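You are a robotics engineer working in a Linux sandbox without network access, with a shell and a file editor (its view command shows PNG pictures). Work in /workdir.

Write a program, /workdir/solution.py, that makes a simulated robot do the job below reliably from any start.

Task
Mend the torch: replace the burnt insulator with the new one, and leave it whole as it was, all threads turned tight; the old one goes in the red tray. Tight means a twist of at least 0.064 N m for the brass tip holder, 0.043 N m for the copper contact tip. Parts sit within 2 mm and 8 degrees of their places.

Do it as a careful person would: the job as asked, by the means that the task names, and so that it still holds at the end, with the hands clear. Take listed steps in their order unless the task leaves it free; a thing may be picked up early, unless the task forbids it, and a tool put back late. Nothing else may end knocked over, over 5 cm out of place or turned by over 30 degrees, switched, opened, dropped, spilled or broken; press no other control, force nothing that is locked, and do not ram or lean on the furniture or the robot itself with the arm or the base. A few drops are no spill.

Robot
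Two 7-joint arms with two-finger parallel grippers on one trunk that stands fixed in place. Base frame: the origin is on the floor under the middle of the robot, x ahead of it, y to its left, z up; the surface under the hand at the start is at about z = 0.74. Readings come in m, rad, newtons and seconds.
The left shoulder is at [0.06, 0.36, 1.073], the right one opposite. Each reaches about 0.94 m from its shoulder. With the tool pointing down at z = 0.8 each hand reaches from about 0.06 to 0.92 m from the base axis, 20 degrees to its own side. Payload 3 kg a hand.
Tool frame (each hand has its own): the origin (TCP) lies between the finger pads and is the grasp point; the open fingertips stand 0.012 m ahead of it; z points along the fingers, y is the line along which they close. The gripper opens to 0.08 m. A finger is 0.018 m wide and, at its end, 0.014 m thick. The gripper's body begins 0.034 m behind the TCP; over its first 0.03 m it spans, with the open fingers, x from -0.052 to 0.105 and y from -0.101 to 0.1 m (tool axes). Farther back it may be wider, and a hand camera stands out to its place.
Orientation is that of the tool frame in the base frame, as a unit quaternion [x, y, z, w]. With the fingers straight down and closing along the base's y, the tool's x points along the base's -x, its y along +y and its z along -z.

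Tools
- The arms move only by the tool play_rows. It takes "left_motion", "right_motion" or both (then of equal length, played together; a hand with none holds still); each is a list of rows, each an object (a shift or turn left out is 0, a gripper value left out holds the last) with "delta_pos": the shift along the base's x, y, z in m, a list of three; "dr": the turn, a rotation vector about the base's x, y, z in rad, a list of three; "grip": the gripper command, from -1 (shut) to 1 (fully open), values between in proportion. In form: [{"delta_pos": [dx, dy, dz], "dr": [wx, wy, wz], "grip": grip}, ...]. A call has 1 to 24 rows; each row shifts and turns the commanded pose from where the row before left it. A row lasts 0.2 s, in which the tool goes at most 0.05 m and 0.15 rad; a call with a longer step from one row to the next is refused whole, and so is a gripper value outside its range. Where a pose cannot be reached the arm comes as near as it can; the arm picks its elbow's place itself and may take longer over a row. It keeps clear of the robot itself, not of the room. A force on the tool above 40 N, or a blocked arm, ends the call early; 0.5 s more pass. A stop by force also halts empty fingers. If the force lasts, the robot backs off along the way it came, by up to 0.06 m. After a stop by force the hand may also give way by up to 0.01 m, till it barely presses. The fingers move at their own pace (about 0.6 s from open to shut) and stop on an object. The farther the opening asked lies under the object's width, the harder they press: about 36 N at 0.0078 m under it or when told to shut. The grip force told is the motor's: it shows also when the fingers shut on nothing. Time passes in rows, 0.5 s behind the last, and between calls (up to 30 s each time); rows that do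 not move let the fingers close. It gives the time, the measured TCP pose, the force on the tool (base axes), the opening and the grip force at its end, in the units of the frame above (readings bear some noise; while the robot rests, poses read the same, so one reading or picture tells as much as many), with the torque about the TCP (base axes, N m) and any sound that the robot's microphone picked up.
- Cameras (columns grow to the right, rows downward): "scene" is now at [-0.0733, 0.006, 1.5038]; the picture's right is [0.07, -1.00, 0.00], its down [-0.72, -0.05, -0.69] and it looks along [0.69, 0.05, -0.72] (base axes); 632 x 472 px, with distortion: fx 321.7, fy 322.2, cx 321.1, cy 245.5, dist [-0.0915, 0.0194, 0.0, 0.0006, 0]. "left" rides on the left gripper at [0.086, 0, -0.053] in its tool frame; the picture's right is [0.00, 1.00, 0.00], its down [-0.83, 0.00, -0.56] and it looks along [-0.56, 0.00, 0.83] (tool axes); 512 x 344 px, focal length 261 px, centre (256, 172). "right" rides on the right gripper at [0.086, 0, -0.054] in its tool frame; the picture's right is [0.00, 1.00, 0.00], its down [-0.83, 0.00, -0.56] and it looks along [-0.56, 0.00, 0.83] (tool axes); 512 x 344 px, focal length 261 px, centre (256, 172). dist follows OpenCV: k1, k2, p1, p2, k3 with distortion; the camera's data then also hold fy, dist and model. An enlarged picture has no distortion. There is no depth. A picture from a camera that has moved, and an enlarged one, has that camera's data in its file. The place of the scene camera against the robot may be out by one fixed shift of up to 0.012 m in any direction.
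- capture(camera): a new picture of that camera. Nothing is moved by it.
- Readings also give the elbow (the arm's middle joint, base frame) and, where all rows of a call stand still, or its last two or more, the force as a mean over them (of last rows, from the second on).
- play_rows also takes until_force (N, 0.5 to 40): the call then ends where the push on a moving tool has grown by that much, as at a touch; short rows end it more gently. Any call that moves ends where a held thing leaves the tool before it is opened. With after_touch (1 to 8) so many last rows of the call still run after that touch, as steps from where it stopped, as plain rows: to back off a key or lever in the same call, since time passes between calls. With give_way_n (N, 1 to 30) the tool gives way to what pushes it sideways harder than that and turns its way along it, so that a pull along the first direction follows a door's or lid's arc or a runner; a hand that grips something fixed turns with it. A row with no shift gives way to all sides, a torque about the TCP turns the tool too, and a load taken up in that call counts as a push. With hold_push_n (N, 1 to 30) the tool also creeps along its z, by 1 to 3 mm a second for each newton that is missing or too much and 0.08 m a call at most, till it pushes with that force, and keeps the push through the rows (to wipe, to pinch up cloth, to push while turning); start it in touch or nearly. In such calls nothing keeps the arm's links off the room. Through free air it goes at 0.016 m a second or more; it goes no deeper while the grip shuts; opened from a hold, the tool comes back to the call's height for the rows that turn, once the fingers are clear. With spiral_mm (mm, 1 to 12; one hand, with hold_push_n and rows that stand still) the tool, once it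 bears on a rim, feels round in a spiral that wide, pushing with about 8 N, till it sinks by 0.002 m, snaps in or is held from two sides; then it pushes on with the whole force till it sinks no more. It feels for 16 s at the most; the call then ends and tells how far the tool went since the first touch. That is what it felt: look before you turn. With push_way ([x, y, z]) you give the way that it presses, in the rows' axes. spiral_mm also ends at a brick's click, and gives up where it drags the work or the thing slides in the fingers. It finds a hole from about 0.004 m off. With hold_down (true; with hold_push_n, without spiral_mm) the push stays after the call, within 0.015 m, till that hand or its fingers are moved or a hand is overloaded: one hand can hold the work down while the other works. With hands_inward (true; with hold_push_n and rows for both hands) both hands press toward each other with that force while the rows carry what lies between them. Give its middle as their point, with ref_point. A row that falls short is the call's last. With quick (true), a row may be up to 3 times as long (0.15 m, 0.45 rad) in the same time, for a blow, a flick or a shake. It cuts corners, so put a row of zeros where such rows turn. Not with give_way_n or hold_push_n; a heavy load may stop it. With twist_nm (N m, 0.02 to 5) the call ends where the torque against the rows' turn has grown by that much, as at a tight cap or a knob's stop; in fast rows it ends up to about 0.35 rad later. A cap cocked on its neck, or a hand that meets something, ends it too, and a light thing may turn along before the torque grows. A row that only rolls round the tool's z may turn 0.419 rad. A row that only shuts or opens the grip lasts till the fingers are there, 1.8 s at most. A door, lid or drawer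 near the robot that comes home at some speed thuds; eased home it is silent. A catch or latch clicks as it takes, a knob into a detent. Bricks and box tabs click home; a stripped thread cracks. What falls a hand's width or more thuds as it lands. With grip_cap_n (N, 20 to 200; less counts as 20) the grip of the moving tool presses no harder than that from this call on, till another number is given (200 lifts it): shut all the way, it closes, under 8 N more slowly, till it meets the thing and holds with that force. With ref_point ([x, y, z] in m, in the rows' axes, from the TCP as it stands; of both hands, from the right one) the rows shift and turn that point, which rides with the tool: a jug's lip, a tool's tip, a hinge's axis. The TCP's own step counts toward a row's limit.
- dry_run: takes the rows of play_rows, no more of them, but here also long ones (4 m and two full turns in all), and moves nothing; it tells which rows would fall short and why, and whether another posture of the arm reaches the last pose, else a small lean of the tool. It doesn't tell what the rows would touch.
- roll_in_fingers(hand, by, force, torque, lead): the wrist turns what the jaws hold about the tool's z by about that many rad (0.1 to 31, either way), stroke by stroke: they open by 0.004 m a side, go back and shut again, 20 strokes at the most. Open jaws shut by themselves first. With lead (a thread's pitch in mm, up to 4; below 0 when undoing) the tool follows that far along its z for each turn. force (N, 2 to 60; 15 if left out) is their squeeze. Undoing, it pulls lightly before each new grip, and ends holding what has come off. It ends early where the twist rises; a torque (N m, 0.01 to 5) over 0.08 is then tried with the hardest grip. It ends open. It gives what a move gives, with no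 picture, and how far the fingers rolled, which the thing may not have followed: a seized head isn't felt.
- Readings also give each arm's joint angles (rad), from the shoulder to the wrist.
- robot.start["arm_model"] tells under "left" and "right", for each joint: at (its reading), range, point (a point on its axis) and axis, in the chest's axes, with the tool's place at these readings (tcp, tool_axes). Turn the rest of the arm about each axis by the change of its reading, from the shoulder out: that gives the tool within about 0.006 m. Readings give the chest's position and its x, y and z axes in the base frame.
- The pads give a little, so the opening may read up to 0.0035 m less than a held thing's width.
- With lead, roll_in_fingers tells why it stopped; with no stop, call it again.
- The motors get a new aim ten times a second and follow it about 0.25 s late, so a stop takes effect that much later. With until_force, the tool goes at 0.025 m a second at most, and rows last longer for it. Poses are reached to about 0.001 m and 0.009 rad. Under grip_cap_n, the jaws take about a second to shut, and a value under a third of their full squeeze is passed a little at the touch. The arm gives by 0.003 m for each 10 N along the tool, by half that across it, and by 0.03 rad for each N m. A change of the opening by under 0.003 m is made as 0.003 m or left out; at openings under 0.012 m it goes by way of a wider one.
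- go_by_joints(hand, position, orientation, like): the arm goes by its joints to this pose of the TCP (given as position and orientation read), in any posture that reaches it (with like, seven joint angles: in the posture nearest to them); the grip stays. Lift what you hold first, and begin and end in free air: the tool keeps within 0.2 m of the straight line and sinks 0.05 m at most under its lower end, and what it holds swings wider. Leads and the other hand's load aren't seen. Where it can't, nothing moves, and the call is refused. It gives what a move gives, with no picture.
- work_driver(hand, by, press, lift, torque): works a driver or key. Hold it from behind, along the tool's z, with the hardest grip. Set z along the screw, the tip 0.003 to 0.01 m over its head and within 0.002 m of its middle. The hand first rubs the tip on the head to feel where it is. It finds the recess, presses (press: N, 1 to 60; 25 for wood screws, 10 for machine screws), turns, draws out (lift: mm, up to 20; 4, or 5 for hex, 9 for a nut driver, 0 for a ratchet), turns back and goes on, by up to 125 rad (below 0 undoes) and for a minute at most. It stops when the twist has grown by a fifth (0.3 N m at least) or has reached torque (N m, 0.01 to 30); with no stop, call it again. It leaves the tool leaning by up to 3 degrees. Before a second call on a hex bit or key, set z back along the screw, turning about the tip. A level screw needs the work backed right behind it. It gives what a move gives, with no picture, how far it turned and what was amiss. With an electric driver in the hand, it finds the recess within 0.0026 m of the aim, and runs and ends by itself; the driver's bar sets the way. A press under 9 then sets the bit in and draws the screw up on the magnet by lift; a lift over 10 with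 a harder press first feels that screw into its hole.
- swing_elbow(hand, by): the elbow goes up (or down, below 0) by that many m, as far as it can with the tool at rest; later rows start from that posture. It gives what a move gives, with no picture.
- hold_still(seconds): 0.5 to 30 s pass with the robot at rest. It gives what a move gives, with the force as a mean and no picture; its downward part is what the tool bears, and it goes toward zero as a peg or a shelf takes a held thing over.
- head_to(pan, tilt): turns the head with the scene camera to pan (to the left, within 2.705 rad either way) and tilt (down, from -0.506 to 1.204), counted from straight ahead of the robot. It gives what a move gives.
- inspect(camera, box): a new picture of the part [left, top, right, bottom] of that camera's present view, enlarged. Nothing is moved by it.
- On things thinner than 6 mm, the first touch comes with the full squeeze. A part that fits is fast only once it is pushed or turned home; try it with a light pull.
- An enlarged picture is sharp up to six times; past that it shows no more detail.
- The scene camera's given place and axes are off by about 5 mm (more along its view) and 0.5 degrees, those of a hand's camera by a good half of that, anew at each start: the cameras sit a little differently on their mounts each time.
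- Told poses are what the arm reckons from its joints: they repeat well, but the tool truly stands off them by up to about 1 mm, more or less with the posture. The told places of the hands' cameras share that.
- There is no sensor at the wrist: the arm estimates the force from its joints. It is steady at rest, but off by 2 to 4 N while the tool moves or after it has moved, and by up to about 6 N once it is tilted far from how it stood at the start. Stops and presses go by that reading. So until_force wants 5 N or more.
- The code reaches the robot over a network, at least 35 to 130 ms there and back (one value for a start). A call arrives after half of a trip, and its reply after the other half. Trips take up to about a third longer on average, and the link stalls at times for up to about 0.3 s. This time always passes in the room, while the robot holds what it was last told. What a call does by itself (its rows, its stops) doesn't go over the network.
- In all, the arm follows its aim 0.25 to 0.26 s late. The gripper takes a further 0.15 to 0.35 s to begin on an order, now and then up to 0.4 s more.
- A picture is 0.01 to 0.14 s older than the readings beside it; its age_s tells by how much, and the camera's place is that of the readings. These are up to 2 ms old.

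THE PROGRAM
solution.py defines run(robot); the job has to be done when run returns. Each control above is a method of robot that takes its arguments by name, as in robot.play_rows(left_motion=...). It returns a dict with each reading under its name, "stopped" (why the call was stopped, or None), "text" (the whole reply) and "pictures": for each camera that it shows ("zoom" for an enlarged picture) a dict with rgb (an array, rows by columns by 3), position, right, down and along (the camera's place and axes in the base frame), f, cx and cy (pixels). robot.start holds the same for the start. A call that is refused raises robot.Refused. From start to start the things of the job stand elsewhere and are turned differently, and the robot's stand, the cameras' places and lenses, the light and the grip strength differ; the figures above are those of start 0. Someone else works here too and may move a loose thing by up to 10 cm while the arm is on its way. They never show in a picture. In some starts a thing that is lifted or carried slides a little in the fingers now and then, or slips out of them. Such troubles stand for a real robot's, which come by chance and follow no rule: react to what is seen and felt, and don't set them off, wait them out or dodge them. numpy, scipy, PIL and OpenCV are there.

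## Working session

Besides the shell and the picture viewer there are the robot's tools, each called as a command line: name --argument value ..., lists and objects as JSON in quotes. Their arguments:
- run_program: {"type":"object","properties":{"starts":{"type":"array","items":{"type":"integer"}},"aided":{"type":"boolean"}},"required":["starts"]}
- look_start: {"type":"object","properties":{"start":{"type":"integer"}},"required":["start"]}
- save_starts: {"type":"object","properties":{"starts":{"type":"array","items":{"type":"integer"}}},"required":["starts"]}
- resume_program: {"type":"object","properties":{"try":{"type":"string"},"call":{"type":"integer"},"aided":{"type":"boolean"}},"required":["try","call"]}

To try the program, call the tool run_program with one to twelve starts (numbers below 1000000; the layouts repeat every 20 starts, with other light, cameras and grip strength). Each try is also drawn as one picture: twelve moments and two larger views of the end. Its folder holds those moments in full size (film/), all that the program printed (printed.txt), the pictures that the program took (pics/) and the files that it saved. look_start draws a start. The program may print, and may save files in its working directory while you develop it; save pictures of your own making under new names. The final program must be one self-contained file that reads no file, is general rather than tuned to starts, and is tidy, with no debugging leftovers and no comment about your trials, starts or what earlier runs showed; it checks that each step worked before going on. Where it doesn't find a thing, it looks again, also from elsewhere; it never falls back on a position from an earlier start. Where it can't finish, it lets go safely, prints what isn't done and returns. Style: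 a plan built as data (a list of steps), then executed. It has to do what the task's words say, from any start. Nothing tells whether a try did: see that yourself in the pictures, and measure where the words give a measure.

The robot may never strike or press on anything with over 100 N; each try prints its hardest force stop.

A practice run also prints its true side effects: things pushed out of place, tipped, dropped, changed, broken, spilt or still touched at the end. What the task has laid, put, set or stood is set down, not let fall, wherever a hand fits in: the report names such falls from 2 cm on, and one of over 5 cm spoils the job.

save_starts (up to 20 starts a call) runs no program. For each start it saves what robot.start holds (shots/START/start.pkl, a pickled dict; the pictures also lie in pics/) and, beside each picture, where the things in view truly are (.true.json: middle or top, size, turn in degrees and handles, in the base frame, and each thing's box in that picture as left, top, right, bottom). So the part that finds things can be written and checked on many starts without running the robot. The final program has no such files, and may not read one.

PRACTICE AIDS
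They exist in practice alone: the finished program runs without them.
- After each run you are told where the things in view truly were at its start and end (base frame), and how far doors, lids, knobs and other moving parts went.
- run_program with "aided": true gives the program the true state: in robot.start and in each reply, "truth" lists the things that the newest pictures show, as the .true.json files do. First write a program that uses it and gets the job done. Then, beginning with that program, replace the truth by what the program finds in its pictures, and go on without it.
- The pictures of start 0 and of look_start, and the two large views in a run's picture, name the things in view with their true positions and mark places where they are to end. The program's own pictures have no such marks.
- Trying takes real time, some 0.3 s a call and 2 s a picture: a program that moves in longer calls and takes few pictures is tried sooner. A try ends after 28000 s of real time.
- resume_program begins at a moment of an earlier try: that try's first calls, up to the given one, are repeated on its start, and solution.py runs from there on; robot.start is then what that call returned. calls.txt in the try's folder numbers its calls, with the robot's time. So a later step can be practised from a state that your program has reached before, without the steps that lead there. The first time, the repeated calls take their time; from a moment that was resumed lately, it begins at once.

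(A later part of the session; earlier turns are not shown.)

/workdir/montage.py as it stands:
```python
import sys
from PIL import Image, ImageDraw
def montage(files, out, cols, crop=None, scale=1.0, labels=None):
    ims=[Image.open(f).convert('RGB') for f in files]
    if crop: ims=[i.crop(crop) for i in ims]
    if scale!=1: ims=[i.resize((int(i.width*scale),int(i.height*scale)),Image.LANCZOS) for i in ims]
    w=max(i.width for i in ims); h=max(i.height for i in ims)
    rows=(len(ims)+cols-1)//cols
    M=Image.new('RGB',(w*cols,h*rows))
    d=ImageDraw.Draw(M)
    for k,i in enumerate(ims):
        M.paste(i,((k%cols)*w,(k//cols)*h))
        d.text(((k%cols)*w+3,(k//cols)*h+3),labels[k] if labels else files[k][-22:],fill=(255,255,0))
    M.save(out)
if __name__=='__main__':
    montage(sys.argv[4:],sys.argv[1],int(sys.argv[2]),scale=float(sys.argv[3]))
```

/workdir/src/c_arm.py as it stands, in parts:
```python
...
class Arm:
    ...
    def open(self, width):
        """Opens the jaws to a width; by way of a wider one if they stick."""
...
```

View /workdir/pics/m.png

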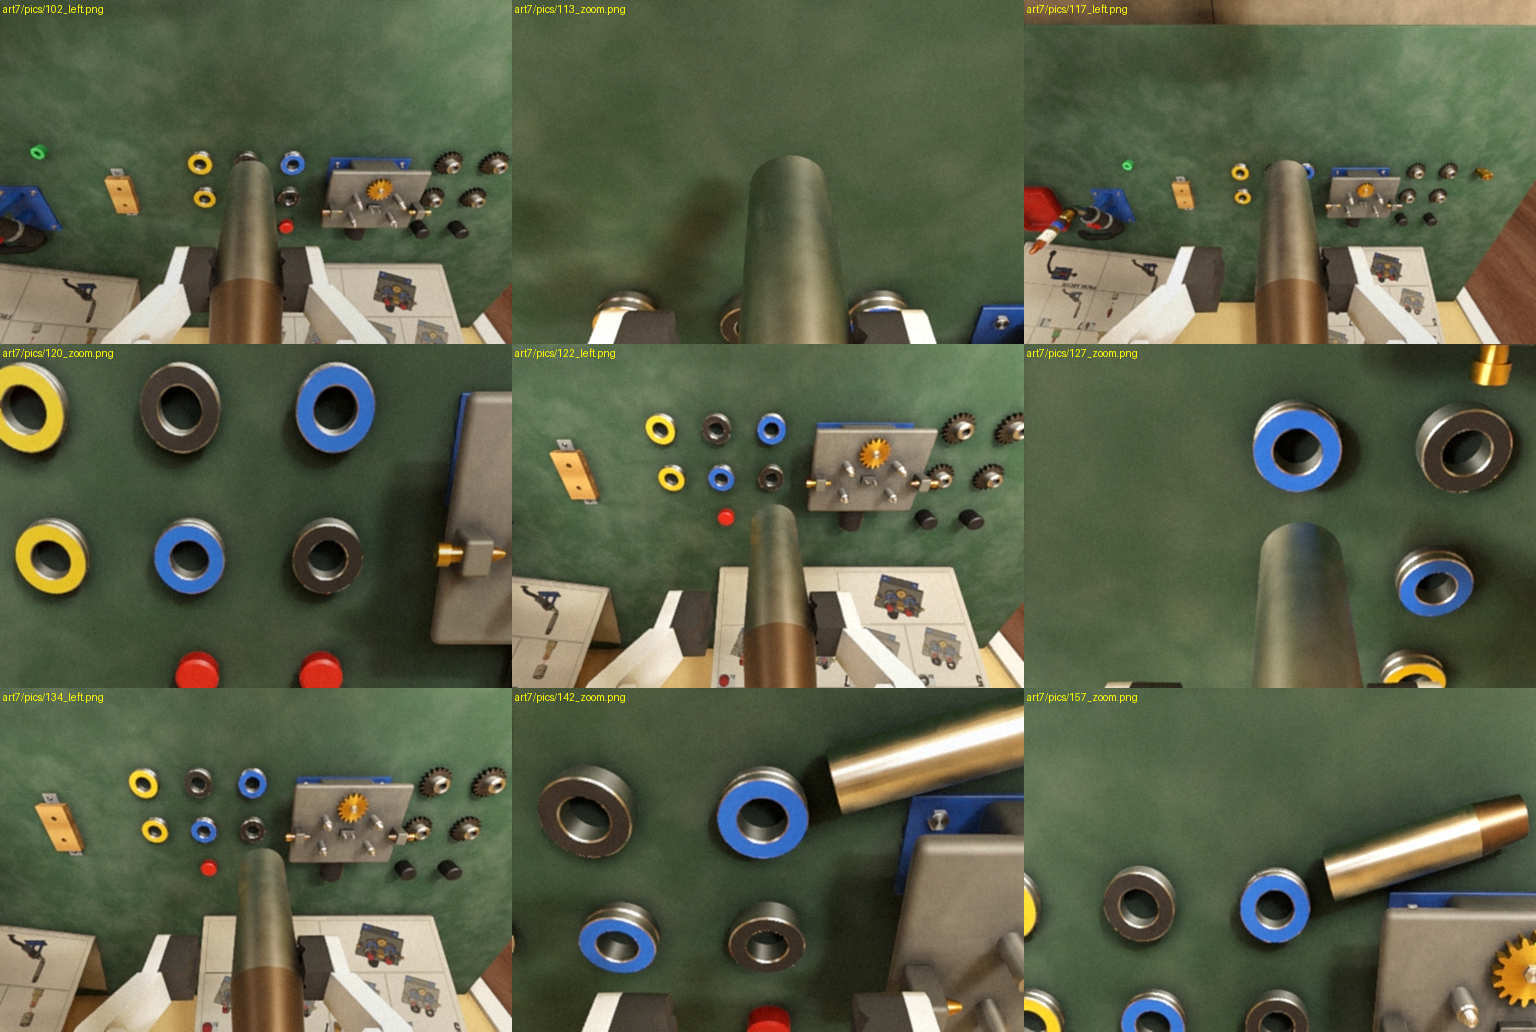

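```bash
cd /workdir && cat > solution.py <<'EOF'
import numpy as np
def show(tag, r):
    extra=[x[:200] for x in r['text'].split('\n') if not x.startswith(('time_s','left_','right_','chest','head pan')) and 'joints allow' not in x and 'truth' not in x]
    n=[(t['centre'],t['tilt']) for t in r.get('truth') or [] if 'nozzle' in t['name']]
    print(tag, r['time_s'], r['left_position'], 'F',r['left_contact_force'],'T',r['left_wrist_torque'],'open',r['left_opening'],'grip',r['left_grasp_force'], n, extra)
def run(robot):
    show('start', robot.start)
    show('rows', robot.play_rows(left_motion=[{"grip": 0.039/0.04-1}]))
    show('cap', robot.capture(camera='left'))
    show('rows', robot.play_rows(left_motion=[{"grip": 0.06/0.04-1}]))
    show('cap', robot.capture(camera='left'))
    show('rows', robot.play_rows(left_motion=[{"grip": 0.039/0.04-1}]))
    show('cap', robot.capture(camera='left'))
    show('rows', robot.play_rows(left_motion=[{"grip": 1}]))
    show('cap', robot.capture(camera='left'))
EOF
for r in runs/034_start{7,3,5,11}; do grep -n "room nozzle" $r/log.txt | head -2; done; awk '$1>=84 && $1<=94' runs/034_start3/calls.txt
```

```text
9:[80] room nozzle @[449.8 309.9 807.3] room=22.0 pose=[0. 0.]
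10:[85] room nozzle @[449.8 309.9 807.3] room=22.0 pose=[0. 0.]
9:[81] room nozzle @[400. 460.2 808.7] room=22.0 pose=[0. 0.]
10:[85] room nozzle @[400. 460.2 808.7] room=22.0 pose=[0. 0.]
9:[79] room nozzle @[400.3 509.6 808.2] room=22.0 pose=[0. 0.]
10:[84] room nozzle @[400.3 509.6 808.2] room=22.0 pose=[0. 0.]
9:[79] room nozzle @[400.4 409.9 808.2] room=22.0 pose=[0. 0.]
10:[84] room nozzle @[400.4 409.9 808.2] room=22.0 pose=[0. 0.]
84 113.8 s play_rows
85 113.9 s capture
86 116.4 s play_rows
87 121.8 s play_rows
88 123.0 s play_rows
89 123.9 s play_rows
90 125.2 s play_rows
91 126.1 s play_rows
92 127.1 s play_rows
93 129.0 s play_rows
94 129.1 s inspect
```

resume_program --try "runs/034_start7" --call 88 --aided true

```text
start 7: the program crashed; ended at 125 s after 2 calls; force stops 1, the hardest at 40 N; side effects: mig nozzle is still touched; picture: runs/035_start7/film.png
truly, at the start (base frame, m): new insulator middle [0.558, -0.006, 0.746], turned 0.0 degrees; copper contact tip middle [0.6, -0.08, 0.927], turned -90.0 degrees; silver nozzle middle [0.6, -0.08, 0.897], turned -90.0 degrees; mig scrap top [0.678, -0.254, 0.744], turned -90.0 degrees; grooved yellow roller middle [0.575, 0.23, 0.746], turned -90.0 degrees; grooved yellow roller middle [0.643, 0.23, 0.746], turned -90.0 degrees
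truly, at the end (base frame, m): new insulator middle [0.558, -0.006, 0.746], turned 0.0 degrees; blue spacer ring middle [0.601, -0.08, 0.884], turned -90.0 degrees; white gas diffuser middle [0.6, -0.08, 0.908], turned -90.0 degrees; brass tip holder middle [0.6, -0.08, 0.903], turned -90.0 degrees; copper contact tip middle [0.6, -0.08, 0.927], turned -90.0 degrees; silver nozzle middle [0.45, 0.31, 0.787], turned -90.0 degrees; burnt insulator middle [0.6, -0.08, 0.874], turned -90.0 degrees; mig scrap top [0.678, -0.254, 0.744], turned -90.0 degrees; grooved yellow roller middle [0.575, 0.23, 0.746], turned -90.0 degrees; grooved blue roller middle [0.643, 0.3, 0.746], turned -90.0 degrees; plain black roller middle [0.643, 0.37, 0.746], turned -90.0 degrees; grooved yellow roller middle [0.643, 0.23, 0.746], turned -90.0 degrees; red axle cap middle [0.711, 0.3, 0.746], turned -90.0 degrees; red axle cap middle [0.711, 0.37, 0.746], turned -90.0 degrees; drive gear middle [0.575, 0.61, 0.75], turned -90.0 degrees; drive gear middle [0.643, 0.61, 0.75], turned -76.0 degrees
start 124.5 [0.45, 0.3099, 0.8086] F [2.4, 0.4, 0.7] T [-0.13, 0.13, -0.03] open 0.0247 grip 34.5 [([0.45, 0.31, 0.789], 0)] ["stopped in row 4 (left hand): the force on the tool changed by as much as was asked; the commanded pose now lies on the row's line, as far along as the tool got"]
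rows 125.1 [0.4499, 0.3099, 0.8072] F [0.9, 0.4, 1.4] T [-0.04, 0.05, -0.05] open 0.0247 grip 0.1 [([0.45, 0.31, 0.787], 1)] ['stops so far: 1, the hardest at 40 N', 'stopped in row 1 (left hand): the force on the tool passed its limit at 40 N (the readings are from after the stop); the commanded pose is now the measured one']
Traceback (most recent call last):
  File "solution.py", line 9, in run
    show('cap', robot.capture(camera='left'))
    ~~~~^^^^^^^^^^^^^^^^^^^^^^^^^^^^^^^^^^^^^
  File "solution.py", line 5, in show
    print(tag, r['time_s'], r['left_position'], 'F',r['left_contact_force'],'T',r['left_wrist_torque'],'open',r['left_opening'],'grip',r['left_grasp_force'], n, extra)
               ~^^^^^^^^^^
KeyError: 'time_s'
```

```bash
cd /workdir && cat > exp_head.py <<'EOF'
import numpy as np
def show(tag, r):
    extra=[x[:110] for x in r['text'].split('\n') if not x.startswith(('time_s','left_','right_','chest','head pan')) and 'joints allow' not in x and 'truth' not in x]
    n=[(t['centre'],t['tilt']) for t in r.get('truth') or [] if 'nozzle' in t['name']]
    if 'time_s' not in r: return print(tag, n)
    print(tag, r['time_s'], r['left_position'], 'F',r['left_contact_force'],'T',r['left_wrist_torque'],'open',r['left_opening'],'grip',r['left_grasp_force'], n, extra)
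EOF
cat exp_head.py > solution.py; cat >> solution.py <<'EOF'
def run(robot):
    show('start', robot.start)
    show('rows', robot.play_rows(left_motion=[{"grip": 0.039/0.04-1}]))
    robot.inspect(camera='left', box=[156,210,356,344])
    show('rows', robot.play_rows(left_motion=[{"grip": 0.06/0.04-1}]))
    robot.inspect(camera='left', box=[106,150,406,344])
    show('rows', robot.play_rows(left_motion=[{"grip": 0.039/0.04-1}]))
    robot.inspect(camera='left', box=[106,150,406,344])
    show('rows', robot.play_rows(left_motion=[{"grip": 1}]))
    robot.inspect(camera='left', box=[106,150,406,344])
EOF
for s in 3 5 11 12; do awk '$1>=85 && $1<=94 {printf "%s:%s ", $1,$5}' runs/034_start$s/joints.txt; echo; done
```

```text
86:0.8468 87:0.8111 88:0.8099 89:0.8099 90:0.8098 91:0.8098 92:0.8098 93:0.8657 
85:0.8464 86:0.8104 87:0.8087 88:0.8087 89:0.8086 90:0.8086 91:0.8086 92:0.8644 94:1.0059 
85:0.8463 86:0.8105 87:0.8093 88:0.8093 89:0.8093 90:0.8093 91:0.8093 92:0.8653 94:1.0056 
85:0.8103 86:0.8092 87:0.8092 88:0.8092 89:0.8092 90:0.8092 91:0.8648 93:1.006 94:1.0056 
```

resume_program --try "runs/034_start7" --call 88 --aided true

```text
start 7: the program ran to its end; ended at 131 s after 8 calls; force stops 1, the hardest at 40 N; side effects: mig nozzle is still touched; picture: runs/036_start7/film.png
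truly, at the start (base frame, m): new insulator middle [0.558, -0.006, 0.746], turned 0.0 degrees; copper contact tip middle [0.6, -0.08, 0.927], turned -90.0 degrees; silver nozzle middle [0.6, -0.08, 0.897], turned -90.0 degrees; mig scrap top [0.678, -0.254, 0.744], turned -90.0 degrees; grooved yellow roller middle [0.575, 0.23, 0.746], turned -90.0 degrees; grooved yellow roller middle [0.643, 0.23, 0.746], turned -90.0 degrees
truly, at the end (base frame, m): new insulator middle [0.558, -0.006, 0.746], turned 0.0 degrees; blue spacer ring middle [0.601, -0.08, 0.884], turned -90.0 degrees; white gas diffuser middle [0.6, -0.08, 0.908], turned -90.0 degrees; brass tip holder middle [0.6, -0.08, 0.903], turned -90.0 degrees; copper contact tip middle [0.6, -0.08, 0.927], turned -90.0 degrees; silver nozzle middle [0.45, 0.338, 0.787], turned -90.0 degrees; burnt insulator middle [0.6, -0.08, 0.874], turned -90.0 degrees; mig scrap top [0.678, -0.254, 0.744], turned -90.0 degrees; plain black roller middle [0.575, 0.3, 0.746], turned -90.0 degrees; grooved yellow roller middle [0.575, 0.23, 0.746], turned -90.0 degrees; grooved blue roller middle [0.643, 0.3, 0.746], turned -90.0 degrees; plain black roller middle [0.643, 0.37, 0.746], turned -90.0 degrees; grooved yellow roller middle [0.643, 0.23, 0.746], turned -90.0 degrees; red axle cap middle [0.711, 0.3, 0.746], turned -90.0 degrees; red axle cap middle [0.711, 0.37, 0.746], turned -90.0 degrees; drive gear middle [0.575, 0.61, 0.75], turned -90.0 degrees
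start 124.5 [0.45, 0.3099, 0.8086] F [2.4, 0.4, 0.7] T [-0.13, 0.13, -0.03] open 0.0247 grip 34.5 [([0.45, 0.31, 0.789], 0)] ['stopped in row 4 (left hand): the force on the tool changed by as much as was asked; the commanded pose now li']
rows 125.1 [0.4499, 0.3099, 0.8072] F [0.9, 0.4, 1.4] T [-0.04, 0.05, -0.05] open 0.0247 grip 0.1 [([0.45, 0.31, 0.787], 1)] ['stops so far: 1, the hardest at 40 N', 'stopped in row 1 (left hand): the force on the tool passed its limit at 40 N (the readings are from after the ']
rows 127.5 [0.4498, 0.3099, 0.8071] F [1.4, 0.3, 0.5] T [-0.05, 0.05, -0.06] open 0.0598 grip 0.1 [([0.45, 0.327, 0.787], 1)] ['stops so far: 1, the hardest at 40 N']
rows 128.8 [0.4498, 0.3099, 0.8071] F [1.7, 0.4, 0.4] T [-0.02, 0.03, -0.06] open 0.0386 grip 0.3 [([0.45, 0.317, 0.787], 0)] ['stops so far: 1, the hardest at 40 N']
rows 130.4 [0.4498, 0.3099, 0.807] F [1.5, 0.3, 0.4] T [-0.05, 0.05, -0.06] open 0.0799 grip 0.2 [([0.45, 0.337, 0.787], 0)] ['stops so far: 1, the hardest at 40 N']
```

```bash
cd /workdir && ls runs/036_start7/pics; python3 montage.py pics/m.png 2 1.4 runs/036_start7/pics/*zoom.png; awk '$1>=72 && $1<=80' runs/034_start7/calls.txt; awk '$1>=72 && $1<=80 {print $1,$3,$4,$5}' runs/034_start7/joints.txt
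```

```text
111_zoom.json
111_zoom.png
113_zoom.json
113_zoom.png
115_zoom.json
115_zoom.png
118_zoom.json
118_zoom.png
72 93.2 s inspect
73 94.2 s play_rows
74 98.7 s play_rows
75 99.7 s play_rows
76 100.6 s play_rows
77 101.8 s play_rows
78 102.5 s play_rows
79 107.9 s play_rows
80 109.0 s play_rows
73 0.5995 -0.081 0.9939
74 0.5992 -0.0805 0.9184
75 0.5993 -0.0805 0.9187
76 0.5995 -0.0806 0.9172
77 0.5994 -0.0803 0.9171
78 0.5994 -0.0804 0.9171
79 0.5993 -0.0804 1.0107
80 0.5995 -0.0811 1.0225
```

View /workdir/pics/m.png

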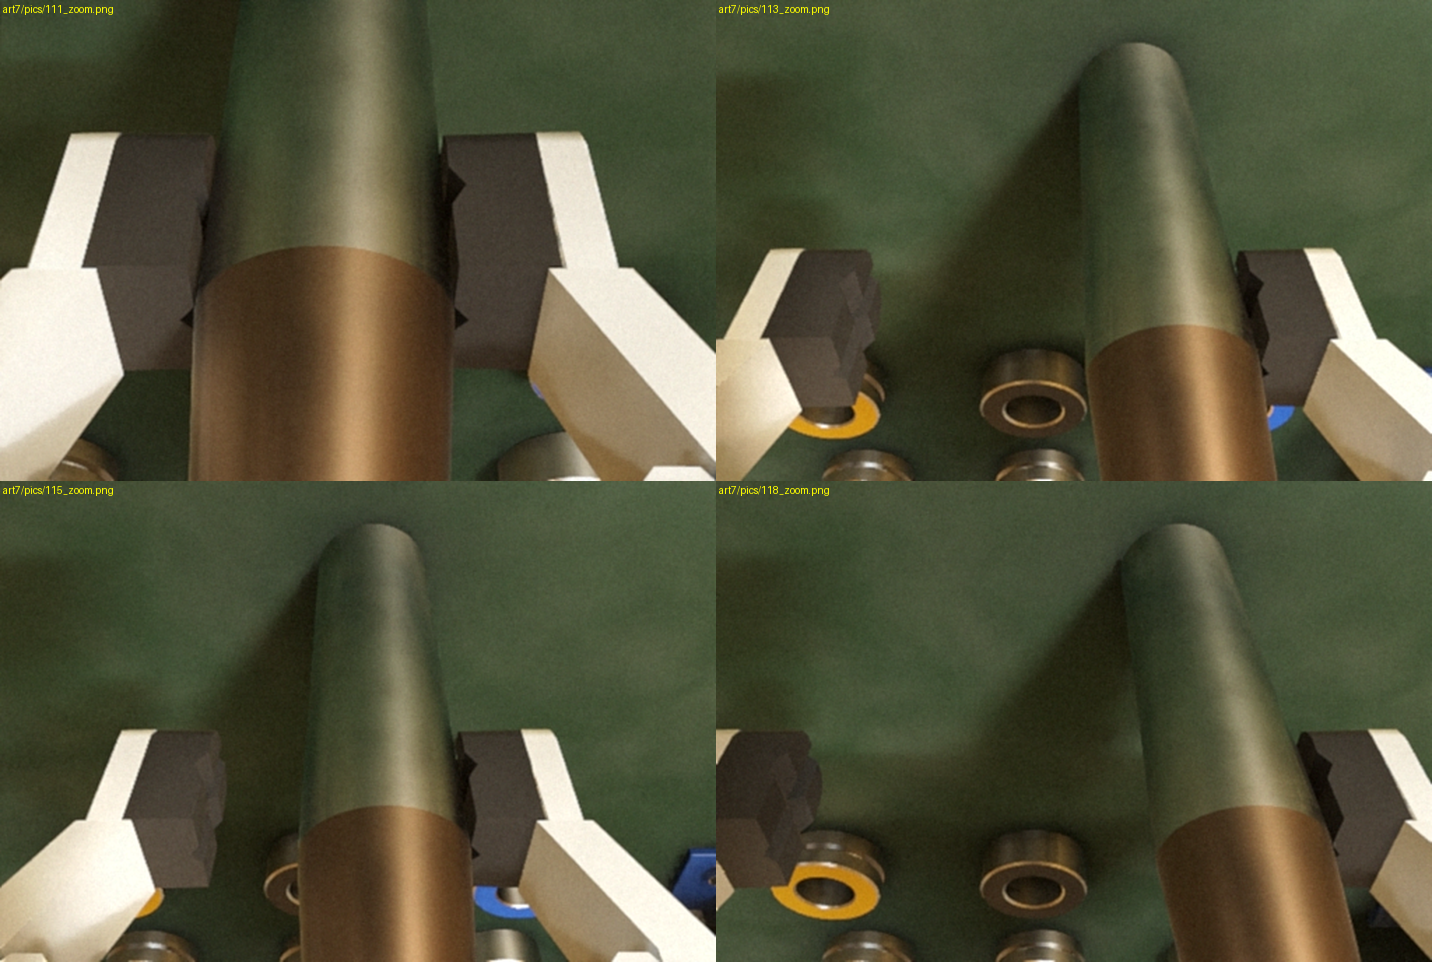

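```bash
cd /workdir && cat exp_head.py > solution.py; cat >> solution.py <<'EOF'
def run(robot):
    show('start', robot.start)
    show('still', robot.play_rows(left_motion=[{"delta_pos":[0,0,0]}]*3))
    show('down', robot.play_rows(left_motion=[{"delta_pos":[0,0,-0.0015]}]*4, until_force=5))
    show('down', robot.play_rows(left_motion=[{"delta_pos":[0,0,-0.0015]}]*4, until_force=5))
    show('open', robot.play_rows(left_motion=[{"grip": 0.039/0.04-1}]))
    show('open', robot.play_rows(left_motion=[{"grip": 0.06/0.04-1}]))
EOF
```

```text
(no output)
```

resume_program --try "runs/034_start7" --call 88 --aided true

```text
start 7: the program ran to its end; ended at 134 s after 5 calls; force stops 1, the hardest at 40 N; side effects: mig nozzle is still touched; picture: runs/037_start7/film.png
truly, at the start (base frame, m): new insulator middle [0.558, -0.006, 0.746], turned 0.0 degrees; copper contact tip middle [0.6, -0.08, 0.927], turned -90.0 degrees; silver nozzle middle [0.6, -0.08, 0.897], turned -90.0 degrees; mig scrap top [0.678, -0.254, 0.744], turned -90.0 degrees; grooved yellow roller middle [0.575, 0.23, 0.746], turned -90.0 degrees; grooved yellow roller middle [0.643, 0.23, 0.746], turned -90.0 degrees
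truly, at the end (base frame, m): new insulator middle [0.558, -0.006, 0.746], turned 0.0 degrees; blue spacer ring middle [0.601, -0.08, 0.884], turned -90.0 degrees; white gas diffuser middle [0.6, -0.08, 0.908], turned -90.0 degrees; brass tip holder middle [0.6, -0.08, 0.903], turned -90.0 degrees; copper contact tip middle [0.6, -0.08, 0.927], turned -90.0 degrees; silver nozzle middle [0.45, 0.327, 0.787], turned -90.0 degrees; burnt insulator middle [0.6, -0.08, 0.874], turned -90.0 degrees; mig scrap top [0.678, -0.254, 0.744], turned -90.0 degrees; grooved yellow roller middle [0.575, 0.23, 0.746], turned -90.0 degrees; grooved blue roller middle [0.643, 0.3, 0.746], turned -90.0 degrees; plain black roller middle [0.643, 0.37, 0.746], turned -90.0 degrees; grooved yellow roller middle [0.643, 0.23, 0.746], turned -90.0 degrees; red axle cap middle [0.711, 0.3, 0.746], turned -90.0 degrees; red axle cap middle [0.711, 0.37, 0.746], turned -90.0 degrees; drive gear middle [0.575, 0.61, 0.75], turned -90.0 degrees; drive gear middle [0.643, 0.61, 0.75], turned -76.0 degrees
start 124.5 [0.45, 0.3099, 0.8086] F [2.4, 0.4, 0.7] T [-0.13, 0.13, -0.03] open 0.0247 grip 34.5 [([0.45, 0.31, 0.789], 0)] ['stopped in row 4 (left hand): the force on the tool changed by as much as was asked; the commanded pose now li']
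still 125.1 [0.45, 0.3099, 0.8072] F [1.5, 1.4, 0.5] T [-0.16, 0.1, -0.03] open 0.0247 grip 34.3 [([0.45, 0.31, 0.787], 1)] ['stops so far: 1, the hardest at 40 N', 'stopped in row 1 (left hand): the force on the tool passed its limit at 40 N (the readings are from after the ']
down 126.2 [0.4497, 0.3099, 0.8072] F [1.6, 2.2, -0.1] T [-0.15, 0.05, -0.03] open 0.0247 grip 34.6 [([0.45, 0.31, 0.787], 1)] ['stops so far: 1, the hardest at 40 N', 'stopped in row 3 (left hand): the force on the tool changed by as much as was asked; the commanded pose now li']
down 127.3 [0.4496, 0.3099, 0.8072] F [1.4, 2.3, -0.1] T [-0.15, 0.06, -0.03] open 0.0247 grip 33.7 [([0.45, 0.31, 0.787], 1)] ['stops so far: 1, the hardest at 40 N', 'stopped in row 3 (left hand): the force on the tool changed by as much as was asked; the commanded pose now li']
open 132.7 [0.4496, 0.3098, 0.8071] F [1.4, 2.1, -0.3] T [-0.19, 0.05, -0.02] open 0.0386 grip 0.1 [([0.45, 0.317, 0.787], 1)] ['stops so far: 1, the hardest at 40 N']
open 133.8 [0.4496, 0.3098, 0.8071] F [1.5, 2.2, -0.3] T [-0.19, 0.06, -0.03] open 0.0598 grip 0.1 [([0.45, 0.327, 0.787], 1)] ['stops so far: 1, the hardest at 40 N']
```

```bash
cd /workdir && cat exp_head.py > solution.py; cat >> solution.py <<'EOF'
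def run(robot):
    G=lambda w: robot.play_rows(left_motion=[{"grip": w/0.04-1}])
    show('start', robot.start)
    show('open', G(0.039))
    show('shut', G(0))
    show('open', G(0.039))
    show('shut', G(0))
    show('open', G(0.039))
    for f in (5,10,15,20):
        show('down%d'%f, robot.play_rows(left_motion=[{"delta_pos":[0,0,-0.001]}]*8, until_force=f))
        show('open', G(0.05))
        show('open', G(0.039))
EOF
```

```text
(no output)
```

resume_program --try "runs/034_start7" --call 89 --aided true

```text
start 7: the program ran to its end; ended at 151 s after 17 calls; force stops 1, the hardest at 40 N; side effects: mig nozzle is still touched; picture: runs/038_start7/film.png
truly, at the start (base frame, m): new insulator middle [0.558, -0.006, 0.746], turned 0.0 degrees; copper contact tip middle [0.6, -0.08, 0.927], turned -90.0 degrees; silver nozzle middle [0.6, -0.08, 0.897], turned -90.0 degrees; mig scrap top [0.678, -0.254, 0.744], turned -90.0 degrees; grooved yellow roller middle [0.575, 0.23, 0.746], turned -90.0 degrees; grooved yellow roller middle [0.643, 0.23, 0.746], turned -90.0 degrees
truly, at the end (base frame, m): new insulator middle [0.558, -0.006, 0.746], turned 0.0 degrees; blue spacer ring middle [0.601, -0.08, 0.884], turned -90.0 degrees; white gas diffuser middle [0.6, -0.08, 0.908], turned -90.0 degrees; brass tip holder middle [0.6, -0.08, 0.903], turned -90.0 degrees; copper contact tip middle [0.6, -0.08, 0.927], turned -90.0 degrees; silver nozzle middle [0.45, 0.317, 0.787], turned -90.0 degrees; burnt insulator middle [0.6, -0.08, 0.874], turned -90.0 degrees; mig scrap top [0.678, -0.254, 0.744], turned -90.0 degrees; grooved yellow roller middle [0.575, 0.23, 0.746], turned -90.0 degrees; grooved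 blue roller middle [0.643, 0.3, 0.746], turned -90.0 degrees; plain black roller middle [0.643, 0.37, 0.746], turned -90.0 degrees; grooved yellow roller middle [0.643, 0.23, 0.746], turned -90.0 degrees; red axle cap middle [0.711, 0.3, 0.746], turned -90.0 degrees; red axle cap middle [0.711, 0.37, 0.746], turned -90.0 degrees; drive gear middle [0.575, 0.61, 0.75], turned -90.0 degrees; drive gear middle [0.643, 0.61, 0.75], turned -76.0 degrees
far: 1, the hardest at 40 N']
down5 136.3 [0.4498, 0.3098, 0.8069] F [1.4, 1.8, -0.2] T [-0.13, 0.08, -0.04] open 0.0389 grip 0.2 [([0.45, 0.317, 0.787], 1)] ['stops so far: 1, the hardest at 40 N', 'stopped in row 3 (left hand): the force on the tool changed by as much as was asked; the commanded pose now li']
open 137.2 [0.4498, 0.3098, 0.8069] F [1.7, 1.7, -0.3] T [-0.15, 0.05, -0.06] open 0.0499 grip 0.0 [([0.45, 0.322, 0.787], 1)] ['stops so far: 1, the hardest at 40 N']
open 138.4 [0.4498, 0.3098, 0.8069] F [1.9, 1.9, -0.4] T [-0.14, 0.06, -0.05] open 0.0389 grip 0.1 [([0.45, 0.317, 0.787], 1)] ['stops so far: 1, the hardest at 40 N']
down10 139.9 [0.4503, 0.3101, 0.807] F [1.9, 1.7, -0.2] T [-0.08, 0.21, -0.12] open 0.0389 grip 0.1 [([0.45, 0.317, 0.787], 1)] ['stops so far: 1, the hardest at 40 N', 'stopped in row 5 (left hand): the force on the tool changed by as much as was asked; the commanded pose now li']
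open 141.1 [0.4503, 0.3101, 0.8069] F [2.0, 1.4, -0.6] T [-0.09, 0.19, -0.11] open 0.0499 grip 0.2 [([0.45, 0.323, 0.787], 1)] ['stops so far: 1, the hardest at 40 N']
open 142.2 [0.4497, 0.3102, 0.8069] F [2.2, 0.1, -0.1] T [0.0, 0.22, -0.06] open 0.0389 grip 0.1 [([0.45, 0.317, 0.787], 0)] ['stops so far: 1, the hardest at 40 N']
down15 144.3 [0.4501, 0.3107, 0.8073] F [2.0, 1.4, -0.7] T [-0.11, 0.2, -0.09] open 0.0389 grip 0.0 [([0.451, 0.318, 0.787], 0)] ['stops so far: 1, the hardest at 40 N', 'stopped in row 7 (left hand): the force on the tool changed by as much as was asked; the commanded pose now li']
open 145.4 [0.4502, 0.3095, 0.8068] F [1.1, 1.5, 0.7] T [-0.17, 0.07, -0.13] open 0.0499 grip 0.0 [([0.45, 0.322, 0.787], 0)] ['stops so far: 1, the hardest at 40 N']
open 146.6 [0.4503, 0.3095, 0.8068] F [0.8, 2.1, 0.5] T [-0.16, 0.06, -0.11] open 0.0389 grip 0.1 [([0.45, 0.317, 0.787], 0)] ['stops so far: 1, the hardest at 40 N']
down20 149.0 [0.4501, 0.3106, 0.8071] F [1.7, 2.4, 1.8] T [-0.06, 0.21, -0.04] open 0.0389 grip 0.1 [([0.45, 0.318, 0.787], 1)] ['stops so far: 1, the hardest at 40 N', 'stopped in row 8 (left hand): the force on the tool changed by as much as was asked; the commanded pose now li']
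open 150.1 [0.4499, 0.3097, 0.8072] F [1.3, 1.8, 0.0] T [-0.14, 0.2, -0.04] open 0.0499 grip 0.1 [([0.45, 0.322, 0.787], 1)] ['stops so far: 1, the hardest at 40 N']
open 151.3 [0.4501, 0.3099, 0.8072] F [1.4, 2.4, 2.9] T [-0.07, 0.17, -0.03] open 0.0389 grip 0.0 [([0.45, 0.317, 0.787], 1)] ['stops so far: 1, the hardest at 40 N']
```

```bash
cd /workdir && awk '$1>=99 && $1<=116 {print $1,$2,$3,$4,$5,"j7",$12}' runs/034_start7/joints.txt; awk '$1>=99 && $1<=116' runs/034_start7/calls.txt | tr '\n' ';'; grep -l "passed its limit at 4[5-9]" runs/*/log.txt runs/*/printed.txt 2>/dev/null
```

```text
99 play_rows 0.6224 0.3339 1.0295 j7 0.044
101 play_rows 0.5684 0.3607 1.0299 j7 -0.002
103 play_rows 0.5692 0.3608 1.029 j7 -0.002
104 play_rows 0.569 0.3609 1.0043 j7 -1.571
105 play_rows 0.5688 0.3614 0.8774 j7 -1.59
107 play_rows 0.5688 0.3613 0.8775 j7 -1.59
108 play_rows 0.5686 0.3611 1.0045 j7 -1.569
109 play_rows 0.5691 0.3607 1.0292 j7 0.002
111 play_rows 0.5548 0.3701 1.0292 j7 -0.019
113 play_rows 0.5549 0.3702 1.0293 j7 -0.019
114 play_rows 0.5543 0.3704 1.0044 j7 -1.585
115 play_rows 0.5547 0.3703 0.8777 j7 -1.609
99 141.1 s play_rows;100 141.2 s inspect;101 147.4 s play_rows;102 147.4 s capture;103 148.3 s play_rows;104 151.7 s play_rows;105 153.4 s play_rows;106 153.5 s inspect;107 154.3 s play_rows;108 156.1 s play_rows;109 159.4 s play_rows;110 159.5 s inspect;111 165.2 s play_rows;112 165.3 s capture;113 166.2 s play_rows;114 169.5 s play_rows;115 171.3 s play_rows;116 171.3 s inspect;runs/022_start7/log.txt
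runs/022_start7/printed.txt
```

```bash
cd /workdir && sed -n '/push the nozzle/,$p' runs/022_start7/log.txt | cut -c1-200; cat runs/022_start7/printed.txt | cut -c1-200 | tail -5; tail -22 runs/022_start7/calls.txt | tr '\n' ';'; grep -h "grip=" runs/034_start*/log.txt | awk '{print $NF}' | sort | uniq -c | sort -k2 | awk '{printf "%s:%s ", $2,$1}' | cut -c1-1200; for s in 17 18 2 5 10 11 12 13 14 15 3; do echo -n "$s: "; grep twist runs/034_start$s/log.txt | grep holder | tail -2 | sed 's/.*mNm=/H /' | tr '\n' ' '; grep twist runs/034_start$s/log.txt | grep "twist tip" | tail -3 | sed 's/.*opening=/T /' | tr '\n' ' '; echo; done
```

```text
== [650] t=867.8 push the nozzle on
[657] sight nozzle @[447.9 310.9 740.4] err=[-1.1 0.9 0.4] tilt=0 yaw=-91.0 match=0.48 tint=0.1 moved=[-0.46 0.64 0. ]
[660] sight nozzle @[448.3 310.3 740.4] err=[-0.7 0.3 0.4] tilt=0 yaw=-91.0 match=0.47 tint=0.02 moved=[ 0.36 -0.55 0. ]
[660] cross nozzle @[447.9 310.4 740.3] moved=[-0.37 0.02 -0.13]
[665] sight nozzle @[448.3 310. 740.4] err=[-0.7 -0. 0.4] tilt=0 yaw=-91.0 match=0.4 tint=0.03 moved=[ 0.38 -0.41 0. ]
[672] in hand nozzle @[599.8 -81.1 956.9] err=[-0.2 -1.1 0.9] tilt=1 yaw=-91.0 match=0.35 moved=[-0.83 0.56 -0. ]
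[678] probe nozzle @[599.3 -80.6 915. ] moved=[-0.21 -0.06 -3.4 ] force=[1.8 2.4 0.7]
[685] down nozzle @[600.1 -80.7 856.4] short=6.0 force=[2.8 1.4 0.2]
[686] push nozzle @[600.5 -80.7 852. ] short=1.6 force=[-1. 6.4 20.1]
   [687] heard: snap
[688] push nozzle @[600.4 -80.6 848.5] short=-1.9 force=[1.9 1.8 0.9]
   [692] heard: pop
   [692] STOP stopped in row 5 (left hand): the force on the tool passed its limit at 45 N (the readings are from after the stop); the commanded pose is n
Trying again: the new insulator is no longer where it stood.
Stopped: the left hand does not open. Not done: push the nozzle on; check the tray; take the hands away
While withdrawing: the left arm was stopped: stopped in row 5 (left hand): the force on the tool passed its limit at 45 N (the readings are from after the stop); the commanded pose is now the measured
calls 692 time 934.6 real 631
671 898.9 s play_rows;672 899.0 s inspect;673 901.4 s play_rows;674 902.7 s play_rows;675 904.1 s play_rows;676 905.4 s play_rows;677 906.8 s play_rows;678 908.5 s play_rows;679 913.9 s play_rows;680 915.6 s play_rows;681 916.6 s play_rows;682 918.6 s play_rows;683 919.5 s play_rows;684 920.8 s play_rows;685 921.8 s play_rows;686 923.9 s play_rows;687 925.2 s play_rows;688 926.2 s play_rows;689 931.7 s play_rows;690 932.5 s play_rows;691 933.2 s play_rows;692 934.6 s play_rows;grip=29.0:1 grip=29.3:1 grip=29.4:1 grip=29.5:1 grip=29.6:1 grip=29.7:2 grip=30.0:3 grip=30.1:1 grip=30.2:2 grip=30.3:3 grip=30.6:1 grip=32.5:3 grip=32.6:1 grip=32.7:5 grip=32.8:2 grip=32.9:3 grip=33.0:5 grip=33.1:7 grip=33.2:2 grip=33.3:3 grip=33.4:3 grip=33.5:2 grip=33.6:3 grip=33.7:3 grip=33.8:3 grip=33.9:2 grip=34.0:4 grip=34.1:2 grip=34.2:8 grip=34.3:3 grip=34.5:1 grip=34.6:1 grip=34.7:2 grip=35.6:1 grip=35.7:2 grip=35.8:2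 grip=35.9:2 grip=36.1:3 grip=36.2:3 grip=36.3:2 grip=36.5:1 grip=36.6:2 grip=36.7:1 grip=36.8:3 grip=36.9:3 grip=37.0:1 grip=37.1:1 grip=37.2:4 grip=37.3:1 grip=37.4:2 grip=37.6:1 grip=37.7:1 grip=37.8:3 grip=37.9:2 grip=38.0:1 grip=38.1:3 grip=38.2:2 grip=38.3:2 grip=38.4:1 grip=39.0:1 grip=39.3:1 grip=39.6:1 grip=39.7:1 grip=39.8:2 grip=39.9:1 grip=40.0:1 grip=40.1:4 grip=40.2:2 grip=40.3:1 grip=40.4:1 grip=40.5:2 grip=43.0:1 grip=43.3:1 grip=43.4:2 grip=43.5:2 grip=43.6:3 grip=43.7:1 grip=43.8:1 grip=43.9:4 grip=44.0:8 grip=44.1:3 grip=44.2:3 grip=44.3:2 grip=44.4:3 
17: H -220.0 grip=40.1 H 150.0 grip=40.0 T 11.0 mNm=-10.0 grip=40.1 T 11.0 mNm=-140.0 grip=39.3 T 12.0 mNm=50.0 grip=40.4 
18: H 180.0 grip=33.6 H 300.0 grip=33.8 T 11.1 mNm=140.0 grip=34.7 T 11.1 mNm=210.0 grip=34.5 T 12.0 mNm=370.0 grip=33.6 
2: H 110.0 grip=35.7 H 300.0 grip=36.1 T 11.1 mNm=100.0 grip=35.6 T 11.1 mNm=200.0 grip=35.7 T 12.1 mNm=430.0 grip=36.2 
5: H -10.0 grip=33.0 H 80.0 grip=33.4 T 11.0 mNm=-150.0 grip=33.0 T 11.0 mNm=40.0 grip=32.7 T 12.2 mNm=200.0 grip=33.1 
10: H 180.0 grip=44.1 H 50.0 grip=44.0 T 11.0 mNm=120.0 grip=44.3 T 11.0 mNm=180.0 grip=43.9 T 12.0 mNm=370.0 grip=44.2 
11: H -90.0 grip=34.0 H 100.0 grip=34.3 T 11.2 mNm=-30.0 grip=34.2 T 11.2 mNm=-20.0 grip=34.6 T 12.0 mNm=250.0 grip=33.7 
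12: H -90.0 grip=36.9 H 10.0 grip=36.7 T 11.0 mNm=-60.0 grip=37.2 T 11.0 mNm=-190.0 grip=36.9 T 12.0 mNm=20.0 grip=36.8 
13: H -10.0 grip=38.2 H -30.0 grip=38.1 T 11.2 mNm=30.0 grip=38.0 T 11.2 mNm=90.0 grip=37.9 T 12.3 mNm=200.0 grip=37.8 
14: H -10.0 grip=44.0 H 130.0 grip=43.9 T 11.0 mNm=-20.0 grip=43.3 T 11.0 mNm=-130.0 grip=44.0 T 12.1 mNm=290.0 grip=44.0 
15: H 70.0 grip=29.3 H 50.0 grip=29.4 T 11.2 mNm=110.0 grip=30.0 T 11.2 mNm=-40.0 grip=30.3 T 12.1 mNm=100.0 grip=30.3 
3: H 180.0 grip=33.0 H 190.0 grip=32.7 T 11.2 mNm=150.0 grip=32.5 T 11.2 mNm=180.0 grip=33.4 T 12.1 mNm=440.0 grip=32.8 
```

```bash
cd /workdir && cat > exp_cycle.py <<'EOF'
import numpy as np
def nz(r):
    n=[t for t in r.get('truth') or [] if 'nozzle' in t['name']]
    return (n[0]['centre'], n[0]['tilt']) if n else None
def run(robot):
    rng=np.random.default_rng(SEED)
    last=[robot.start]
    def P(rows, **k):
        last[0]=robot.play_rows(left_motion=rows, **k); return last[0]
    G=lambda w, **k: P([{"grip": w/0.04-1}], **k)
    pos=lambda: np.array(last[0]['left_position'])
    Z=[{"delta_pos":[0,0,0]}]
    h=67.2; cap=200
    out=[]
    for i in range(N):
        f=float(rng.choice(FORCES))
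        zs=[]
        for _ in range(2):
            r=P([{"delta_pos":[0,0,-0.0015]}]*24, until_force=f); zs.append(round(pos()[2]*1e3-739.3-h,1))
        t=r['time_s']; o=r['left_opening']
        r=G(0.039); dt=r['time_s']-t; st=r['stopped']
        if abs(r['left_opening']-0.039)>0.003: r=G(0.05); r=G(0.039)
        c,tilt=nz(r); dy=c[1]-pos()[1]
        stuck=abs(dy)>0.004
        out.append(f"{i} h={h:.1f} cap={cap} f={f} z={zs} o={o} dt={dt:.1f} dy={dy*1e3:.0f} tilt={tilt} {'STOP' if st else ''} {'STUCK' if stuck else ''}")
        if stuck or st or dt>2.5: print(out[-1])
        if stuck or tilt>10: break
        h=rng.uniform(*HS); cap=float(rng.choice(CAPS))
        d=np.array([c[0],c[1],0.7393+h/1e3])-pos()
        P([{"delta_pos":d.tolist()}]+Z)
        G(0, grip_cap_n=cap); P([{"delta_pos":[0,0,0.003]}]*2+Z)
    open('cycles.txt','w').write('\n'.join(out)); print('cycles',len(out))
EOF
(echo "SEED=1; N=80; FORCES=(5,5,20); HS=(62,72); CAPS=(200,)"; cat exp_cycle.py) > solution.py
```

```text
(no output)
```

resume_program --try "runs/034_start7" --call 86 --aided true

```text
start 7: the program ran to its end; ended at 126 s after 3 calls; force stops 0; side effects: mig nozzle is still touched; picture: runs/039_start7/film.png
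truly, at the start (base frame, m): new insulator middle [0.558, -0.006, 0.746], turned 0.0 degrees; copper contact tip middle [0.6, -0.08, 0.927], turned -90.0 degrees; silver nozzle middle [0.6, -0.08, 0.897], turned -90.0 degrees; mig scrap top [0.678, -0.254, 0.744], turned -90.0 degrees; grooved yellow roller middle [0.575, 0.23, 0.746], turned -90.0 degrees; grooved yellow roller middle [0.643, 0.23, 0.746], turned -90.0 degrees
truly, at the end (base frame, m): new insulator middle [0.558, -0.006, 0.746], turned 0.0 degrees; blue spacer ring middle [0.601, -0.08, 0.884], turned -90.0 degrees; white gas diffuser middle [0.6, -0.08, 0.908], turned -90.0 degrees; brass tip holder middle [0.6, -0.08, 0.903], turned -90.0 degrees; copper contact tip middle [0.6, -0.08, 0.927], turned -90.0 degrees; silver nozzle middle [0.451, 0.317, 0.787], turned -90.0 degrees; burnt insulator middle [0.6, -0.08, 0.874], turned -90.0 degrees; mig scrap top [0.678, -0.254, 0.744], turned -90.0 degrees; plain black roller middle [0.575, 0.3, 0.746], turned -90.0 degrees; grooved blue roller middle [0.575, 0.37, 0.746], turned -90.0 degrees; grooved yellow roller middle [0.575, 0.23, 0.746], turned -90.0 degrees; grooved blue roller middle [0.643, 0.3, 0.746], turned -90.0 degrees; plain black roller middle [0.643, 0.37, 0.746], turned -90.0 degrees; grooved yellow roller middle [0.643, 0.23, 0.746], turned -90.0 degrees; red axle cap middle [0.711, 0.3, 0.746], turned -90.0 degrees; red axle cap middle [0.711, 0.37, 0.746], turned -90.0 degrees
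0 h=67.2 cap=200 f=5.0 z=[np.float64(2.9), np.float64(0.7)] o=0.0247 dt=1.6 dy=7 tilt=1  STUCK
cycles 1
```

```bash
cd /workdir && cat exp_head.py > solution.py; cat >> solution.py <<'EOF'
def run(robot):
    G=lambda w: robot.play_rows(left_motion=[{"grip": w/0.04-1}])
    show('start', robot.start)
    robot.inspect(camera='left', box=[176,236,336,344])
    show('down', robot.play_rows(left_motion=[{"delta_pos":[0,0,-0.004]}]*8+[{"delta_pos":[0,0,0]}]*2))
    show('open', G(0.039))
    show('open', G(0.05))
EOF
```

```text
(no output)
```

resume_program --try "runs/034_start7" --call 86 --aided true

```text
start 7: the program ran to its end; ended at 123 s after 4 calls; force stops 0; side effects: mig nozzle is still touched; picture: runs/040_start7/film.png
truly, at the start (base frame, m): new insulator middle [0.558, -0.006, 0.746], turned 0.0 degrees; copper contact tip middle [0.6, -0.08, 0.927], turned -90.0 degrees; silver nozzle middle [0.6, -0.08, 0.897], turned -90.0 degrees; mig scrap top [0.678, -0.254, 0.744], turned -90.0 degrees; grooved yellow roller middle [0.575, 0.23, 0.746], turned -90.0 degrees; grooved yellow roller middle [0.643, 0.23, 0.746], turned -90.0 degrees
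truly, at the end (base frame, m): new insulator middle [0.558, -0.006, 0.746], turned 0.0 degrees; blue spacer ring middle [0.601, -0.08, 0.884], turned -90.0 degrees; white gas diffuser middle [0.6, -0.08, 0.908], turned -90.0 degrees; brass tip holder middle [0.6, -0.08, 0.903], turned -90.0 degrees; copper contact tip middle [0.6, -0.08, 0.927], turned -90.0 degrees; silver nozzle middle [0.45, 0.322, 0.793], turned -89.0 degrees; burnt insulator middle [0.6, -0.08, 0.874], turned -90.0 degrees; mig scrap top [0.678, -0.254, 0.744], turned -90.0 degrees; plain black roller middle [0.575, 0.3, 0.746], turned -90.0 degrees; grooved blue roller middle [0.575, 0.37, 0.746], turned -90.0 degrees; grooved yellow roller middle [0.575, 0.23, 0.746], turned -90.0 degrees; grooved blue roller middle [0.643, 0.3, 0.746], turned -90.0 degrees; plain black roller middle [0.643, 0.37, 0.746], turned -90.0 degrees; grooved yellow roller middle [0.643, 0.23, 0.746], turned -90.0 degrees; red axle cap middle [0.711, 0.3, 0.746], turned -90.0 degrees; red axle cap middle [0.711, 0.37, 0.746], turned -90.0 degrees
start 117.8 [0.4493, 0.3101, 0.8453] F [1.9, 0.2, -0.5] T [-0.03, 0.12, -0.12] open 0.0247 grip 34.1 [([0.45, 0.31, 0.825], 0)] []
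down 120.4 [0.4502, 0.3099, 0.8132] F [0.1, -0.7, 0.6] T [0.06, -0.03, -0.09] open 0.0247 grip 34.0 [([0.451, 0.31, 0.793], 0)] []
open 121.7 [0.4502, 0.3099, 0.8129] F [0.1, -0.9, 0.5] T [0.07, -0.01, -0.09] open 0.0386 grip 0.1 [([0.45, 0.317, 0.793], 0)] []
open 122.9 [0.4501, 0.3097, 0.8124] F [-0.1, -1.0, 0.1] T [0.08, -0.04, -0.09] open 0.0497 grip 0.0 [([0.45, 0.322, 0.793], 0)] []
```

```bash
cd /workdir && cat exp_head.py > solution.py; cat >> solution.py <<'EOF'
def run(robot):
    G=lambda w: robot.play_rows(left_motion=[{"grip": w/0.04-1}])
    show('start', robot.start)
    for k in range(3):
        show('open', G(0.039))
        show('shut', G(0))
    for k in range(6):
        show('up', robot.play_rows(left_motion=[{"delta_pos":[0,0,0.002]}]))
EOF
```

```text
(no output)
```

resume_program --try "runs/034_start7" --call 78 --aided true

```text
start 7: the program ran to its end; ended at 114 s after 12 calls; force stops 0; side effects: mig nozzle is still touched; picture: runs/041_start7/film.png
truly, at the start (base frame, m): new insulator middle [0.558, -0.006, 0.746], turned 0.0 degrees; copper contact tip middle [0.6, -0.08, 0.927], turned -90.0 degrees; silver nozzle middle [0.6, -0.08, 0.897], turned -90.0 degrees; mig scrap top [0.678, -0.254, 0.744], turned -90.0 degrees; grooved yellow roller middle [0.575, 0.23, 0.746], turned -90.0 degrees; grooved yellow roller middle [0.643, 0.23, 0.746], turned -90.0 degrees
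truly, at the end (base frame, m): new insulator middle [0.558, -0.006, 0.746], turned 0.0 degrees; silver nozzle middle [0.601, -0.081, 0.913], turned -90.0 degrees; mig scrap top [0.678, -0.254, 0.744], turned -90.0 degrees; red tray middle [0.678, -0.254, 0.752], turned -90.0 degrees; torch leaflet middle [0.934, -0.165, 0.873], turned -101.0 degrees; grooved yellow roller middle [0.575, 0.23, 0.746], turned -90.0 degrees; grooved yellow roller middle [0.643, 0.23, 0.746], turned -90.0 degrees; plain black roller middle [0.575, 0.3, 0.746], turned -90.0 degrees; grooved blue roller middle [0.643, 0.3, 0.746], turned -90.0 degrees; red axle cap middle [0.711, 0.3, 0.746], turned -90.0 degrees
start 102.5 [0.5993, -0.0805, 0.9171] F [2.2, 2.6, 1.7] T [-0.21, 0.27, -0.13] open 0.0247 grip 33.7 [([0.6, -0.08, 0.897], 0)] []
open 103.7 [0.5989, -0.0849, 0.9173] F [5.2, -9.4, -0.5] T [-0.05, 0.16, -0.08] open 0.0372 grip 0.1 [([0.6, -0.079, 0.897], 1)] []
shut 104.8 [0.5997, -0.0803, 0.9172] F [0.5, 3.1, 1.5] T [0.0, 0.18, -0.08] open 0.0247 grip 33.5 [([0.6, -0.08, 0.897], 0)] []
open 106.0 [0.5997, -0.0803, 0.9168] F [2.9, 1.5, 2.0] T [-0.17, 0.31, -0.12] open 0.0386 grip 0.2 [([0.6, -0.079, 0.897], 1)] []
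shut 106.9 [0.5997, -0.0804, 0.9169] F [2.4, 1.8, 2.2] T [-0.19, 0.23, -0.12] open 0.0247 grip 33.6 [([0.6, -0.08, 0.897], 0)] []
open 108.1 [0.5996, -0.0804, 0.9169] F [2.4, 1.8, 1.9] T [-0.18, 0.24, -0.13] open 0.0389 grip 0.0 [([0.6, -0.08, 0.897], 0)] []
shut 109.0 [0.5996, -0.0804, 0.9169] F [2.5, 1.9, 2.1] T [-0.18, 0.26, -0.13] open 0.0247 grip 34.2 [([0.6, -0.08, 0.897], 0)] []
up 109.8 [0.5996, -0.0803, 0.9169] F [3.1, 1.4, -2.4] T [-0.22, 0.21, -0.13] open 0.0247 grip 33.8 [([0.6, -0.08, 0.897], 0)] []
up 110.5 [0.5996, -0.0803, 0.9169] F [3.3, 0.9, -8.0] T [-0.23, 0.19, -0.14] open 0.0247 grip 33.9 [([0.6, -0.08, 0.897], 0)] []
up 111.2 [0.5996, -0.0803, 0.9169] F [3.2, 0.8, -14.0] T [-0.25, 0.18, -0.12] open 0.0247 grip 34.4 [([0.6, -0.08, 0.897], 0)] []
up 112.0 [0.5995, -0.0803, 0.9188] F [2.0, 1.3, -16.3] T [-0.17, 0.24, -0.08] open 0.0247 grip 34.3 [([0.6, -0.08, 0.899], 0)] []
up 112.8 [0.5995, -0.0805, 0.9274] F [-1.5, 2.9, -4.8] T [0.15, 0.37, -0.08] open 0.0247 grip 33.8 [([0.6, -0.08, 0.908], 0)] []
up 113.5 [0.6002, -0.0807, 0.9331] F [-0.1, 2.6, -0.6] T [0.04, 0.24, -0.18] open 0.0247 grip 34.6 [([0.601, -0.081, 0.913], 0)] ['heard: pop']
```

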